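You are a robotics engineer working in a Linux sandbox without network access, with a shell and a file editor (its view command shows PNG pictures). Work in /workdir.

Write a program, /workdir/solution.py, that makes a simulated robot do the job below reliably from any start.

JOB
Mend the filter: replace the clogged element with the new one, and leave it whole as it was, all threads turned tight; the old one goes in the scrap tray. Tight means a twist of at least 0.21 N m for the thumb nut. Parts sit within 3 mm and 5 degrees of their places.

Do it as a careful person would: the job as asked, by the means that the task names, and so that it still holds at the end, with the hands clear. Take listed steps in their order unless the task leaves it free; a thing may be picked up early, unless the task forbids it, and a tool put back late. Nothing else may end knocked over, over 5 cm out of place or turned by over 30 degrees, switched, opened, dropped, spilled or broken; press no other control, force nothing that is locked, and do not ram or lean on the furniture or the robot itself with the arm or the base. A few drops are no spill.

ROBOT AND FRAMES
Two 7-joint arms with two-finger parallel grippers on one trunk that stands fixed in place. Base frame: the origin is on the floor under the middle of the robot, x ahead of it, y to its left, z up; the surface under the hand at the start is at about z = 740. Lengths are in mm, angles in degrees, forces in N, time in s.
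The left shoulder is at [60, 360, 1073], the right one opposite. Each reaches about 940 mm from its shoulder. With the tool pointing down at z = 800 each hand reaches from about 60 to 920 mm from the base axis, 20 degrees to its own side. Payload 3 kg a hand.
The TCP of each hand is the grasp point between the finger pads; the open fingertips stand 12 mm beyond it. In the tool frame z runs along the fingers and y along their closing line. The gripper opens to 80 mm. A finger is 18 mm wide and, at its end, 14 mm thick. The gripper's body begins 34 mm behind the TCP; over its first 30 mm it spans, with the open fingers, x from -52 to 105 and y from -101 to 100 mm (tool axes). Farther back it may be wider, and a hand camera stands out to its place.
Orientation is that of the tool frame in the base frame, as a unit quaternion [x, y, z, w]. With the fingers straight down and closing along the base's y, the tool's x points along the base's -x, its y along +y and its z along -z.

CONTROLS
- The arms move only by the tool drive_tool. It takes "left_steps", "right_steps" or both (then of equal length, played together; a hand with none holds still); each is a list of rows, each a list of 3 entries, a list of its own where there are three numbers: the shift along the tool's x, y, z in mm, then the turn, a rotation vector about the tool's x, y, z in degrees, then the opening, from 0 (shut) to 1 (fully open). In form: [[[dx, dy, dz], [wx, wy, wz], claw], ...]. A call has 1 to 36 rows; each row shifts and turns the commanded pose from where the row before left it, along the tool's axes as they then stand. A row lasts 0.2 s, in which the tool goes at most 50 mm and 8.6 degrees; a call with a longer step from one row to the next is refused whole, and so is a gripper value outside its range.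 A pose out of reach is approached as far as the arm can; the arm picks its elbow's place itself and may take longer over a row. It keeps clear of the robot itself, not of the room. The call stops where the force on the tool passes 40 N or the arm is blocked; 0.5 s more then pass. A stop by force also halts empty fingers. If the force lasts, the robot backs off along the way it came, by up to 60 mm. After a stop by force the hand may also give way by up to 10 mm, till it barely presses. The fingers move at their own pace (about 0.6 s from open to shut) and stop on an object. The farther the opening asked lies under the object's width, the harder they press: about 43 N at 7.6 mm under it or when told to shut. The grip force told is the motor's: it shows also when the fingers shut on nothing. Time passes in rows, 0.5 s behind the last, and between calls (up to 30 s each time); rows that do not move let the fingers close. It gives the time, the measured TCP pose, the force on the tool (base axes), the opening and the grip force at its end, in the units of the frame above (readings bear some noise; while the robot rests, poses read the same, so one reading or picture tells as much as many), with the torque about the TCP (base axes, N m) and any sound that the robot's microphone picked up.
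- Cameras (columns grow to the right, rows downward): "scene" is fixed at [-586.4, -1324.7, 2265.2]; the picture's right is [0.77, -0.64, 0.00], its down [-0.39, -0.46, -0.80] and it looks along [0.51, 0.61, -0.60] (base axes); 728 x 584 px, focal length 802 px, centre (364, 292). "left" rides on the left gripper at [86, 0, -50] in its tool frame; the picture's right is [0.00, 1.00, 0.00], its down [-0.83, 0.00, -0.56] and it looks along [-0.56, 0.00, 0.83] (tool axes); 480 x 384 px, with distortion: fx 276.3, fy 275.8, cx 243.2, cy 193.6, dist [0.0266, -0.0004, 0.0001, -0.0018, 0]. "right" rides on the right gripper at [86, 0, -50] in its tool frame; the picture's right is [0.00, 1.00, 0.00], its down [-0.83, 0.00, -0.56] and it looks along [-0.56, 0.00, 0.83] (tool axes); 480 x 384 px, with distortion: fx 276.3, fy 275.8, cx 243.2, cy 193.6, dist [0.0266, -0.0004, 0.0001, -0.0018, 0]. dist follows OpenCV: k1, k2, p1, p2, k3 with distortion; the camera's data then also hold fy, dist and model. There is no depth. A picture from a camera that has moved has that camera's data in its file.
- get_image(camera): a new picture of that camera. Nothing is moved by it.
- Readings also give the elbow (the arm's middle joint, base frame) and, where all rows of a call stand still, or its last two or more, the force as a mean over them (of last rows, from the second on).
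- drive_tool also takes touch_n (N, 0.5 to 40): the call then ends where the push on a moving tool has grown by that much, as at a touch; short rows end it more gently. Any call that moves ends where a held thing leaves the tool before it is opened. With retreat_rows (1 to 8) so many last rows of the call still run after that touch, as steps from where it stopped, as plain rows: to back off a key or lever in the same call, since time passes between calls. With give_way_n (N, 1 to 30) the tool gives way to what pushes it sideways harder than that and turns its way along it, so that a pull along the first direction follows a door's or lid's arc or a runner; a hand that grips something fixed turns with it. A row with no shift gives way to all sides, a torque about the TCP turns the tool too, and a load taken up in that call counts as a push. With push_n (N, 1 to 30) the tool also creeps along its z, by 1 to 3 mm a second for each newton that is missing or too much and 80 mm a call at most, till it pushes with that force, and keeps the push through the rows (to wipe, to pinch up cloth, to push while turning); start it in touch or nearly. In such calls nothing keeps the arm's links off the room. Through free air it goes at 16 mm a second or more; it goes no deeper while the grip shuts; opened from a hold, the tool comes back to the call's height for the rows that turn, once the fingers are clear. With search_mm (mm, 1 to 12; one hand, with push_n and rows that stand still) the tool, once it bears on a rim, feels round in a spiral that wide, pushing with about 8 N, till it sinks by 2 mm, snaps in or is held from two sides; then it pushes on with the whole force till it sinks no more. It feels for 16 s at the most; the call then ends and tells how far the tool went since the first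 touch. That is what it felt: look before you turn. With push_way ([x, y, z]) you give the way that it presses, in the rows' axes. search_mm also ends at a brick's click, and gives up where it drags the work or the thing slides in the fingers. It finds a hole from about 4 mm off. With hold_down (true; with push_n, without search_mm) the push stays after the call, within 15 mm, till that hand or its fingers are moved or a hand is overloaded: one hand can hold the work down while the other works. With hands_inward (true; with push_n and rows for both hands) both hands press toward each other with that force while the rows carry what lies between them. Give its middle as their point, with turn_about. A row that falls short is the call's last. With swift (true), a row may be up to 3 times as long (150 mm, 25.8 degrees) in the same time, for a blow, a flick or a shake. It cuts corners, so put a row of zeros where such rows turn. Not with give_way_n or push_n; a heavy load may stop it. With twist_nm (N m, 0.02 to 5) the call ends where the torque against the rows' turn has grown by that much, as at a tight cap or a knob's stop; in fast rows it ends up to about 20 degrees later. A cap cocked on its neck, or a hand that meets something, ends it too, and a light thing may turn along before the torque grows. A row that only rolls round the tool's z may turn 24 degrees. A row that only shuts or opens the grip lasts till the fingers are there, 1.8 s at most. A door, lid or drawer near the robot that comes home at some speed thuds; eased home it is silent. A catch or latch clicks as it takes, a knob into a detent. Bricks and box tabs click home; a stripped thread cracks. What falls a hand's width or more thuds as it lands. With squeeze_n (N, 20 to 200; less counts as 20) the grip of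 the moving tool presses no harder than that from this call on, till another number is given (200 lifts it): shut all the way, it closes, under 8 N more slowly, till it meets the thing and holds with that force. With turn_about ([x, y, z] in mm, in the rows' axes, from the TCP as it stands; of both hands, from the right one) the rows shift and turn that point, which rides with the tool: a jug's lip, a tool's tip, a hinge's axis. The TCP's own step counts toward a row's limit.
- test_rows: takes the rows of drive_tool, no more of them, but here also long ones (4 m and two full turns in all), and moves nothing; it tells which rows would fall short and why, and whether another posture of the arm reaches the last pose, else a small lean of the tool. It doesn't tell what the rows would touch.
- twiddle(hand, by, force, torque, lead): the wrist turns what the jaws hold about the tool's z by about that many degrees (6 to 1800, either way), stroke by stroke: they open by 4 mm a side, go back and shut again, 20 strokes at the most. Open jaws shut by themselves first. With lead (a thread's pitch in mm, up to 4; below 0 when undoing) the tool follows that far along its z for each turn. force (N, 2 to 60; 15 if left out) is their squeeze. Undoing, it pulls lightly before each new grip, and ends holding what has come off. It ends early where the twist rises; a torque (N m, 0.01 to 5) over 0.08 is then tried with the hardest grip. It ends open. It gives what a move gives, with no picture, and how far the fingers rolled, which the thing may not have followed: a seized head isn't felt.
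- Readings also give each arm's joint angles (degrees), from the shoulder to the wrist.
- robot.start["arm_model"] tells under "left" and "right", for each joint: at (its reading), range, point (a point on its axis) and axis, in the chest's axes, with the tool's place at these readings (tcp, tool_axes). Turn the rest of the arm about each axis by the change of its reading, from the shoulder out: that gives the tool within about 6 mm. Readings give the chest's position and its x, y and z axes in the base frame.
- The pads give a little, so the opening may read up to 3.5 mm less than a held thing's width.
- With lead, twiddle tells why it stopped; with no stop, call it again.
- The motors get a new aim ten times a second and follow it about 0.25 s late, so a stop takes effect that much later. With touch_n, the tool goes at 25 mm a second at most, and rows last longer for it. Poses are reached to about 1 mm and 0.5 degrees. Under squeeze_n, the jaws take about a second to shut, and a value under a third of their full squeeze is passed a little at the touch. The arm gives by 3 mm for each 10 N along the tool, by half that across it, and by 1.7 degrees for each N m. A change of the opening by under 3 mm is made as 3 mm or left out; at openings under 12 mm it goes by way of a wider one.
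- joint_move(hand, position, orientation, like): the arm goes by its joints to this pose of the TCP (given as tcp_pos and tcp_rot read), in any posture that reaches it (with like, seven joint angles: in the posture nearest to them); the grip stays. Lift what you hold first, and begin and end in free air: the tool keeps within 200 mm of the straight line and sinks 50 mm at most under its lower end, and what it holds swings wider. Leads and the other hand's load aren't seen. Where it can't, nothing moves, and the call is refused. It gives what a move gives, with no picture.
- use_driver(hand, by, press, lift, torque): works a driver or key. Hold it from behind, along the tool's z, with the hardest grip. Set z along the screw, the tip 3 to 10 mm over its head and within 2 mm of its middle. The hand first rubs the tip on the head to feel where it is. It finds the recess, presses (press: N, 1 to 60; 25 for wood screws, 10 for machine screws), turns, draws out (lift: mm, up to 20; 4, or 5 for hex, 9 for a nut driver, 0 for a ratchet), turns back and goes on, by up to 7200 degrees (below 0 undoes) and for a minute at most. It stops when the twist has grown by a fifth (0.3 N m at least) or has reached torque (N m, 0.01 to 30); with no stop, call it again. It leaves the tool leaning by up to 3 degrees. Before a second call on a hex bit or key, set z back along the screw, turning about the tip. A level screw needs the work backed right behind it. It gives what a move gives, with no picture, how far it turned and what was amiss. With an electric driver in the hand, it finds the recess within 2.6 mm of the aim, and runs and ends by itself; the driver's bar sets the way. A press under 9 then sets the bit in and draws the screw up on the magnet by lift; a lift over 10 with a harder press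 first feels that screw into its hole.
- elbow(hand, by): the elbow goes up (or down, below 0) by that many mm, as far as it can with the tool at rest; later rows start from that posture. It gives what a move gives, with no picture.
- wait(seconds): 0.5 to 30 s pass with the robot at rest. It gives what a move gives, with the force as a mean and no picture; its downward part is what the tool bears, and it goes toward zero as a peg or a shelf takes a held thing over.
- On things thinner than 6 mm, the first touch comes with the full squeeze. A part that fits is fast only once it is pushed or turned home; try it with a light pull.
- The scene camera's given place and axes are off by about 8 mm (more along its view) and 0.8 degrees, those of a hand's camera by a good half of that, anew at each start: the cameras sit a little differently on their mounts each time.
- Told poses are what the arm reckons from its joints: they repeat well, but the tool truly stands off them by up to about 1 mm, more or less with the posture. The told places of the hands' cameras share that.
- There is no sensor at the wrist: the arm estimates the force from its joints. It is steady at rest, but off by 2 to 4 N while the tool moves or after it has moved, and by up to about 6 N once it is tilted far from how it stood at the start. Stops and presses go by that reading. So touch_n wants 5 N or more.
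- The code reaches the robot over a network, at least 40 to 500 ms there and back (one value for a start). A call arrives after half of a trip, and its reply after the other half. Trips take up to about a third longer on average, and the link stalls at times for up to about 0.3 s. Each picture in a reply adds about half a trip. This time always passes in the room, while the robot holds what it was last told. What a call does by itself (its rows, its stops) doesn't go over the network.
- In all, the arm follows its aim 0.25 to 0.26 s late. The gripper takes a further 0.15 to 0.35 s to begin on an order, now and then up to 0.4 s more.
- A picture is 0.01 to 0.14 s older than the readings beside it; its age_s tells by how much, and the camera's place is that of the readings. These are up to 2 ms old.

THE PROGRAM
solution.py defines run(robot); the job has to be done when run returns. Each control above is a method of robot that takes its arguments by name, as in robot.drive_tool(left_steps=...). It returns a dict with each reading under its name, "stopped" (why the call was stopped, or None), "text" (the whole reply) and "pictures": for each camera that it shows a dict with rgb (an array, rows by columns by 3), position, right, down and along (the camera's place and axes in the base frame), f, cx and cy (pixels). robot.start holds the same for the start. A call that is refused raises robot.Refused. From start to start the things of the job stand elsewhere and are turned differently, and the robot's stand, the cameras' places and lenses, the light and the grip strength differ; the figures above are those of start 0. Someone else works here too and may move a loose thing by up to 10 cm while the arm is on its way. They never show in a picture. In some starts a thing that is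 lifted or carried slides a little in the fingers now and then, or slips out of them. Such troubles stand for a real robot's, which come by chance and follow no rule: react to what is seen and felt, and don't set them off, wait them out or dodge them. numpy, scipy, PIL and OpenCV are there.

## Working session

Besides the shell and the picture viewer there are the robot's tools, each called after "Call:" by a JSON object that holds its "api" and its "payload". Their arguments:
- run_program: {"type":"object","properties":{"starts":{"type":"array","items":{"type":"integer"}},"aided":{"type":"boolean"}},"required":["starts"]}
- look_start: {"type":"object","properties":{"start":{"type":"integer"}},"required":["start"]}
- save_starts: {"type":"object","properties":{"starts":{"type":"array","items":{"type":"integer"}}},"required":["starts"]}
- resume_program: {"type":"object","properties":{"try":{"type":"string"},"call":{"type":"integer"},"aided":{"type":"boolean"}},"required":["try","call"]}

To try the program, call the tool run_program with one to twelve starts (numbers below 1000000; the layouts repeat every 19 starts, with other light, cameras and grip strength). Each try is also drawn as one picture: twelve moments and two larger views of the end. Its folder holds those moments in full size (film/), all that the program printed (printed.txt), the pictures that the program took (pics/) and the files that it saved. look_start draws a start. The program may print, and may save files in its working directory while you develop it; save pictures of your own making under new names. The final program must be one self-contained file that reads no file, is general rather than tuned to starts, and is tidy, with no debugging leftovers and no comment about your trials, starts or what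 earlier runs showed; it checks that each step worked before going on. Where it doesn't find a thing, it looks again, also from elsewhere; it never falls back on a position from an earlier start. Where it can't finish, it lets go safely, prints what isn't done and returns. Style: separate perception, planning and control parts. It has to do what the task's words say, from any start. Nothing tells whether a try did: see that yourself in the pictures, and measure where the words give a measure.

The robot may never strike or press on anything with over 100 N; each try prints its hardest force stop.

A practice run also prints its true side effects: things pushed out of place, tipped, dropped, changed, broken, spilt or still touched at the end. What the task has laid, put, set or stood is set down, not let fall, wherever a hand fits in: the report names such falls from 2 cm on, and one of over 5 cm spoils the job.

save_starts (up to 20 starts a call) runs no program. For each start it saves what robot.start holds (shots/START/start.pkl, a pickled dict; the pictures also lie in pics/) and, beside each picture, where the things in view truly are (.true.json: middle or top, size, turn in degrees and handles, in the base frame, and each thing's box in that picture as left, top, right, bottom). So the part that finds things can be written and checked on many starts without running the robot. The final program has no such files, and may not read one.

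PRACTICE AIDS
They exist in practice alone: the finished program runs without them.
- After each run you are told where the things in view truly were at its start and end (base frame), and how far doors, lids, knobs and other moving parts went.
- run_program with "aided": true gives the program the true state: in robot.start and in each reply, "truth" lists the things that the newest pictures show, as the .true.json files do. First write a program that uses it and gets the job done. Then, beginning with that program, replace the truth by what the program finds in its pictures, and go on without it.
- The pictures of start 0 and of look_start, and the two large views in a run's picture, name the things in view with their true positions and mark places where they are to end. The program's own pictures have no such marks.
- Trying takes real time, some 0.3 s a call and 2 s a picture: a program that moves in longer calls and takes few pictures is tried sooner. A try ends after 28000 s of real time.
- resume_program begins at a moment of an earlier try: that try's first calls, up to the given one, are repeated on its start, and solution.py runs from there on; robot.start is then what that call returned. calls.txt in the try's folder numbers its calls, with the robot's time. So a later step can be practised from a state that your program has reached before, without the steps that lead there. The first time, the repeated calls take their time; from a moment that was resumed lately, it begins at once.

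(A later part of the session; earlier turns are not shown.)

View /workdir/runs/030_start50/film.png

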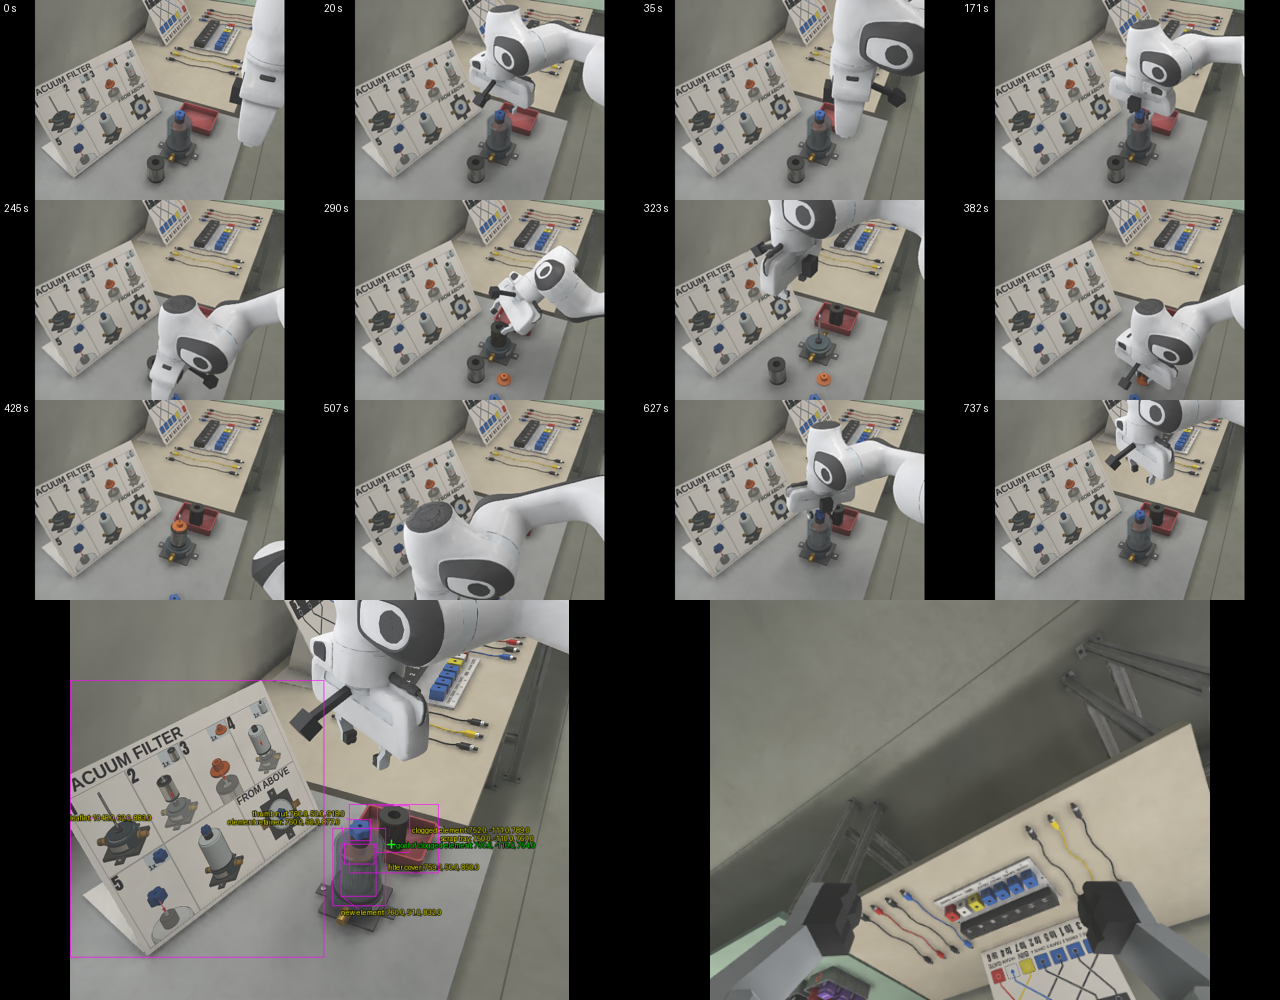

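Call:
{"api": "run_program", "payload": {"starts": [56,57,58,59,60,61,62,63,64,65,66,67]}}

```text
start 56: the program ran to its end; ended at 583 s after 163 calls; force stops 0; side effects: none; picture: runs/031_start56/film.png
truly, at the start (base frame, mm): new element middle [378.0, 79.0, 785.0], turned -36.0 degrees; element retainer middle [410.0, -50.0, 877.0], turned -90.0 degrees; filter cover middle [410.0, -50.0, 850.0], turned -90.0 degrees; thumb nut middle [410.0, -50.0, 918.0], turned -90.0 degrees; clogged element middle [410.0, -50.0, 832.0], turned -90.0 degrees; scrap tray top [400.0, -210.0, 754.0], turned -90.0 degrees; leaflet middle [663.0, -53.0, 883.0], turned -101.0 degrees; scrap tray middle [400.0, -210.0, 767.0], turned -90.0 degrees
truly, at the end (base frame, mm): new element middle [410.0, -50.0, 832.0], turned -45.0 degrees; element retainer middle [411.0, -50.0, 877.0], turned -107.0 degrees; filter cover middle [411.0, -50.0, 850.0], turned -104.0 degrees; thumb nut middle [410.0, -50.0, 918.0], turned 26.0 degrees; clogged element middle [400.0, -211.0, 789.0], turned -99.0 degrees; scrap tray top [400.0, -210.0, 754.0], turned -90.0 degrees; leaflet middle [663.0, -53.0, 883.0], turned -101.0 degrees; scrap tray middle [400.0, -210.0, 767.0], turned -90.0 degrees
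The filter is mended, and the clogged element is in the scrap tray.

start 57: the program ran to its end; ended at 625 s after 181 calls; force stops 0; side effects: none; picture: runs/031_start57/film.png
truly, at the start (base frame, mm): new element middle [500.0, -34.0, 785.0], turned -78.0 degrees; element retainer middle [410.0, 0.0, 877.0], turned -90.0 degrees; filter cover middle [410.0, 0.0, 850.0], turned -90.0 degrees; thumb nut middle [410.0, 0.0, 918.0], turned -90.0 degrees; clogged element middle [410.0, 0.0, 832.0], turned -90.0 degrees; scrap tray top [400.0, -160.0, 754.0], turned -90.0 degrees; leaflet middle [682.0, -9.0, 883.0], turned -94.0 degrees; scrap tray middle [400.0, -160.0, 767.0], turned -90.0 degrees
truly, at the end (base frame, mm): new element middle [410.0, 1.0, 832.0], turned -81.0 degrees; element retainer middle [410.0, 0.0, 877.0], turned -118.0 degrees; filter cover middle [409.0, 0.0, 850.0], turned -85.0 degrees; thumb nut middle [410.0, 0.0, 918.0], turned 18.0 degrees; clogged element middle [400.0, -164.0, 789.0], turned -87.0 degrees; scrap tray top [400.0, -160.0, 754.0], turned -90.0 degrees; scrap tray middle [400.0, -160.0, 767.0], turned -90.0 degrees; leaflet middle [682.0, -9.0, 883.0], turned -94.0 degrees
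retainer: the hand met something on its way down
The filter is mended, and the clogged element is in the scrap tray.

start 58: the program ran to its end; ended at 589 s after 159 calls; force stops 0; side effects: none; picture: runs/031_start58/film.png
truly, at the start (base frame, mm): new element middle [344.0, 222.0, 785.0], turned -101.0 degrees; element retainer middle [410.0, 50.0, 877.0], turned -90.0 degrees; filter cover middle [410.0, 50.0, 850.0], turned -90.0 degrees; thumb nut middle [410.0, 50.0, 918.0], turned -90.0 degrees; clogged element middle [410.0, 50.0, 832.0], turned -90.0 degrees; scrap tray top [400.0, -110.0, 754.0], turned -90.0 degrees; leaflet middle [657.0, 59.0, 883.0], turned -103.0 degrees
truly, at the end (base frame, mm): new element middle [410.0, 50.0, 832.0], turned -103.0 degrees; element retainer middle [410.0, 50.0, 877.0], turned -45.0 degrees; filter cover middle [411.0, 51.0, 850.0], turned -89.0 degrees; thumb nut middle [410.0, 50.0, 918.0], turned -83.0 degrees; clogged element middle [400.0, -110.0, 789.0], turned -116.0 degrees; scrap tray top [400.0, -110.0, 754.0], turned -90.0 degrees; leaflet middle [657.0, 59.0, 883.0], turned -103.0 degrees; scrap tray middle [400.0, -110.0, 767.0], turned -90.0 degrees
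The filter is mended, and the clogged element is in the scrap tray.

start 59: the program ran to its end; ended at 704 s after 174 calls; force stops 0; side effects: none; picture: runs/031_start59/film.png
truly, at the start (base frame, mm): new element middle [600.0, 178.0, 785.0], turned 133.0 degrees; element retainer middle [560.0, 50.0, 877.0], turned -90.0 degrees; filter cover middle [560.0, 50.0, 850.0], turned -90.0 degrees; thumb nut middle [560.0, 50.0, 918.0], turned -90.0 degrees; clogged element middle [560.0, 50.0, 832.0], turned -90.0 degrees; scrap tray top [550.0, -110.0, 754.0], turned -90.0 degrees; leaflet middle [809.0, 97.0, 883.0], turned -78.0 degrees; scrap tray middle [550.0, -110.0, 767.0], turned -90.0 degrees
truly, at the end (base frame, mm): new element middle [560.0, 50.0, 832.0], turned 133.0 degrees; element retainer middle [560.0, 50.0, 877.0], turned -73.0 degrees; filter cover middle [560.0, 50.0, 850.0], turned -90.0 degrees; thumb nut middle [560.0, 50.0, 918.0], turned -116.0 degrees; clogged element middle [553.0, -112.0, 789.0], turned -144.0 degrees; scrap tray top [550.0, -110.0, 754.0], turned -90.0 degrees; leaflet middle [809.0, 97.0, 883.0], turned -78.0 degrees; scrap tray middle [550.0, -110.0, 767.0], turned -90.0 degrees
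retainer: the jaws closed to 0 mm, not 21
The filter is mended, and the clogged element is in the scrap tray.

start 60: the program ran to its end; ended at 606 s after 164 calls; force stops 0; side effects: none; picture: runs/031_start60/film.png
truly, at the start (base frame, mm): new element middle [431.0, 149.0, 785.0], turned -147.0 degrees; element retainer middle [460.0, 0.0, 877.0], turned -90.0 degrees; filter cover middle [460.0, 0.0, 850.0], turned -90.0 degrees; thumb nut middle [460.0, 0.0, 918.0], turned -90.0 degrees; clogged element middle [460.0, 0.0, 832.0], turned -90.0 degrees; scrap tray top [450.0, -160.0, 754.0], turned -90.0 degrees; leaflet middle [719.0, 111.0, 883.0], turned -90.0 degrees; scrap tray middle [450.0, -160.0, 767.0], turned -90.0 degrees; black lead middle [561.0, -555.0, 743.0]
truly, at the end (base frame, mm): new element middle [461.0, -1.0, 832.0], turned -145.0 degrees; element retainer middle [460.0, 0.0, 877.0], turned 131.0 degrees; filter cover middle [460.0, 0.0, 850.0], turned -92.0 degrees; thumb nut middle [460.0, 0.0, 918.0], turned -56.0 degrees; clogged element middle [447.0, -164.0, 789.0], turned -88.0 degrees; scrap tray top [450.0, -160.0, 754.0], turned -90.0 degrees; scrap tray middle [450.0, -160.0, 767.0], turned -90.0 degrees; leaflet middle [719.0, 111.0, 883.0], turned -90.0 degrees
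The filter is mended, and the clogged element is in the scrap tray.

start 61: the program ran to its end; ended at 635 s after 163 calls; force stops 0; side effects: none; picture: runs/031_start61/film.png
truly, at the start (base frame, mm): new element middle [475.0, 284.0, 785.0], turned -59.0 degrees; element retainer middle [460.0, 100.0, 877.0], turned -90.0 degrees; filter cover middle [460.0, 100.0, 850.0], turned -90.0 degrees; thumb nut middle [460.0, 100.0, 918.0], turned -90.0 degrees; clogged element middle [460.0, 100.0, 832.0], turned -90.0 degrees; scrap tray top [450.0, -60.0, 754.0], turned -90.0 degrees; scrap tray middle [450.0, -60.0, 767.0], turned -90.0 degrees; leaflet middle [692.0, 166.0, 883.0], turned -73.0 degrees
truly, at the end (base frame, mm): new element middle [460.0, 100.0, 832.0], turned -54.0 degrees; element retainer middle [460.0, 100.0, 877.0], turned -43.0 degrees; filter cover middle [461.0, 101.0, 850.0], turned -109.0 degrees; thumb nut middle [460.0, 100.0, 918.0], turned -68.0 degrees; clogged element middle [449.0, -60.0, 789.0], turned -119.0 degrees; scrap tray top [450.0, -60.0, 754.0], turned -90.0 degrees; leaflet middle [692.0, 166.0, 883.0], turned -73.0 degrees; scrap tray middle [450.0, -60.0, 767.0], turned -90.0 degrees
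The filter is mended, and the clogged element is in the scrap tray.

start 62: the program ran to its end; ended at 572 s after 163 calls; force stops 0; side effects: none; picture: runs/031_start62/film.png
truly, at the start (base frame, mm): new element middle [330.0, -128.0, 785.0], turned -5.0 degrees; element retainer middle [460.0, -100.0, 877.0], turned -90.0 degrees; filter cover middle [460.0, -100.0, 850.0], turned -90.0 degrees; thumb nut middle [460.0, -100.0, 918.0], turned -90.0 degrees; clogged element middle [460.0, -100.0, 832.0], turned -90.0 degrees; scrap tray top [450.0, -260.0, 754.0], turned -90.0 degrees; leaflet middle [672.0, -50.0, 883.0], turned -88.0 degrees; scrap tray middle [450.0, -260.0, 767.0], turned -90.0 degrees; black plug middle [398.0, -655.0, 747.0], turned -90.0 degrees; black lead middle [561.0, -655.0, 743.0]
truly, at the end (base frame, mm): new element middle [459.0, -101.0, 832.0], turned -35.0 degrees; element retainer middle [460.0, -101.0, 877.0], turned -74.0 degrees; filter cover middle [459.0, -100.0, 850.0], turned -104.0 degrees; thumb nut middle [460.0, -100.0, 918.0], turned -65.0 degrees; clogged element middle [451.0, -259.0, 789.0], turned -85.0 degrees; scrap tray top [450.0, -260.0, 754.0], turned -90.0 degrees; leaflet middle [672.0, -50.0, 883.0], turned -88.0 degrees; scrap tray middle [450.0, -260.0, 767.0], turned -90.0 degrees
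The filter is mended, and the clogged element is in the scrap tray.

start 63: the program ran to its end; ended at 625 s after 164 calls; force stops 0; side effects: none; picture: runs/031_start63/film.png
truly, at the start (base frame, mm): new element middle [649.0, 145.0, 785.0], turned -121.0 degrees; element retainer middle [610.0, 0.0, 877.0], turned -90.0 degrees; filter cover middle [610.0, 0.0, 850.0], turned -90.0 degrees; thumb nut middle [610.0, 0.0, 918.0], turned -90.0 degrees; clogged element middle [610.0, 0.0, 832.0], turned -90.0 degrees; scrap tray top [600.0, -160.0, 754.0], turned -90.0 degrees; scrap tray middle [600.0, -160.0, 767.0], turned -90.0 degrees
truly, at the end (base frame, mm): new element middle [610.0, 1.0, 832.0], turned -120.0 degrees; element retainer middle [609.0, 0.0, 877.0], turned -145.0 degrees; filter cover middle [610.0, 1.0, 850.0], turned -90.0 degrees; thumb nut middle [610.0, 0.0, 918.0], turned -124.0 degrees; clogged element middle [600.0, -160.0, 789.0], turned -129.0 degrees; scrap tray top [600.0, -160.0, 754.0], turned -90.0 degrees; scrap tray middle [600.0, -160.0, 767.0], turned -90.0 degrees; leaflet middle [956.0, 37.0, 883.0], turned -86.0 degrees
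The filter is mended, and the clogged element is in the scrap tray.

start 64: the program ran to its end; ended at 680 s after 165 calls; force stops 0; side effects: none; picture: runs/031_start64/film.png
truly, at the start (base frame, mm): new element middle [402.0, 114.0, 785.0], turned -8.0 degrees; element retainer middle [410.0, 0.0, 877.0], turned -90.0 degrees; filter cover middle [410.0, 0.0, 850.0], turned -90.0 degrees; thumb nut middle [410.0, 0.0, 918.0], turned -90.0 degrees; clogged element middle [410.0, 0.0, 832.0], turned -90.0 degrees; scrap tray top [400.0, -160.0, 754.0], turned -90.0 degrees; leaflet middle [705.0, 20.0, 883.0], turned -83.0 degrees
truly, at the end (base frame, mm): new element middle [411.0, 1.0, 832.0], turned -4.0 degrees; element retainer middle [409.0, 0.0, 877.0], turned -147.0 degrees; filter cover middle [411.0, 0.0, 850.0], turned -104.0 degrees; thumb nut middle [410.0, 0.0, 918.0], turned -117.0 degrees; clogged element middle [399.0, -162.0, 789.0], turned -102.0 degrees; scrap tray top [400.0, -160.0, 754.0], turned -90.0 degrees; scrap tray middle [400.0, -160.0, 767.0], turned -90.0 degrees; leaflet middle [705.0, 20.0, 883.0], turned -83.0 degrees
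The filter is mended, and the clogged element is in the scrap tray.

start 65: the program ran to its end; ended at 627 s after 166 calls; force stops 0; side effects: none; picture: runs/031_start65/film.png
truly, at the start (base frame, mm): new element middle [740.0, 143.0, 785.0], turned 110.0 degrees; element retainer middle [710.0, 0.0, 877.0], turned -90.0 degrees; filter cover middle [710.0, 0.0, 850.0], turned -90.0 degrees; thumb nut middle [710.0, 0.0, 918.0], turned -90.0 degrees; clogged element middle [710.0, 0.0, 832.0], turned -90.0 degrees; scrap tray top [700.0, -160.0, 754.0], turned -90.0 degrees
truly, at the end (base frame, mm): new element middle [711.0, 1.0, 832.0], turned 112.0 degrees; element retainer middle [710.0, 1.0, 877.0], turned -107.0 degrees; filter cover middle [711.0, 0.0, 850.0], turned -90.0 degrees; thumb nut middle [710.0, 0.0, 918.0], turned -126.0 degrees; clogged element middle [706.0, -161.0, 789.0], turned -142.0 degrees; scrap tray top [700.0, -160.0, 754.0], turned -90.0 degrees; scrap tray middle [700.0, -160.0, 767.0], turned -90.0 degrees; leaflet middle [1000.0, 102.0, 883.0], turned -79.0 degrees
The filter is mended, and the clogged element is in the scrap tray.

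start 66: the program ran to its end; ended at 631 s after 162 calls; force stops 0; side effects: none; picture: runs/031_start66/film.png
truly, at the start (base frame, mm): new element middle [439.0, 105.0, 785.0], turned 144.0 degrees; element retainer middle [460.0, -50.0, 877.0], turned -90.0 degrees; filter cover middle [460.0, -50.0, 850.0], turned -90.0 degrees; thumb nut middle [460.0, -50.0, 918.0], turned -90.0 degrees; clogged element middle [460.0, -50.0, 832.0], turned -90.0 degrees; scrap tray top [450.0, -210.0, 754.0], turned -90.0 degrees; leaflet middle [687.0, 76.0, 883.0], turned -85.0 degrees; scrap tray middle [450.0, -210.0, 767.0], turned -90.0 degrees
truly, at the end (base frame, mm): new element middle [460.0, -50.0, 832.0], turned 142.0 degrees; element retainer middle [460.0, -49.0, 877.0], turned 173.0 degrees; filter cover middle [461.0, -50.0, 850.0], turned -102.0 degrees; thumb nut middle [460.0, -50.0, 918.0], turned -111.0 degrees; clogged element middle [451.0, -209.0, 789.0], turned -156.0 degrees; scrap tray top [450.0, -210.0, 754.0], turned -90.0 degrees; leaflet middle [687.0, 76.0, 883.0], turned -85.0 degrees; scrap tray middle [450.0, -210.0, 767.0], turned -90.0 degrees
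The filter is mended, and the clogged element is in the scrap tray.

start 67: the program ran to its end; ended at 669 s after 175 calls; force stops 0; side effects: none; picture: runs/031_start67/film.png
truly, at the start (base frame, mm): new element middle [345.0, 157.0, 785.0], turned -159.0 degrees; element retainer middle [460.0, 0.0, 877.0], turned -90.0 degrees; filter cover middle [460.0, 0.0, 850.0], turned -90.0 degrees; thumb nut middle [460.0, 0.0, 918.0], turned -90.0 degrees; clogged element middle [460.0, 0.0, 832.0], turned -90.0 degrees; scrap tray top [450.0, -160.0, 754.0], turned -90.0 degrees
truly, at the end (base frame, mm): new element middle [460.0, 0.0, 832.0], turned -166.0 degrees; element retainer middle [461.0, 0.0, 877.0], turned -84.0 degrees; filter cover middle [460.0, -1.0, 850.0], turned -85.0 degrees; thumb nut middle [460.0, 0.0, 918.0], turned -89.0 degrees; clogged element middle [452.0, -162.0, 789.0], turned -101.0 degrees; scrap tray top [450.0, -160.0, 754.0], turned -90.0 degrees; scrap tray middle [450.0, -160.0, 767.0], turned -90.0 degrees; leaflet middle [763.0, 39.0, 883.0], turned -97.0 degrees
retainer: it isn't where it should be
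The filter is mended, and the clogged element is in the scrap tray.
```

```bash
cd /workdir && md5sum solution.py runs/030_start44/solution.py runs/031_start67/solution.py; grep -nE "\bopen\(|pickle|truth|imwrite|import " solution.py | grep -v "arm.open\|def open"; cat runs/03[01]_start*/printed.txt | sed 's/^[a-z ]*: //' | sort | uniq -c
```

```text
10f1f5ee31cb90e326e8e96b582260a4  solution.py
10f1f5ee31cb90e326e8e96b582260a4  runs/030_start44/solution.py
10f1f5ee31cb90e326e8e96b582260a4  runs/031_start67/solution.py
7:from dataclasses import dataclass, field
8:from itertools import product, takewhile
10:import cv2
11:import numpy as np
12:from scipy.optimize import least_squares
13:from scipy.spatial.transform import Rotation
     24 The filter is mended, and the clogged element is in the scrap tray.
      4 it isn't where it should be
      2 it slides over the thread, so it is upside down
      7 it slipped out of the fingers
      1 the hand met something on its way down
      2 the jaws closed to 0 mm, not 21
      1 the jaws closed to 0 mm, not 53
```

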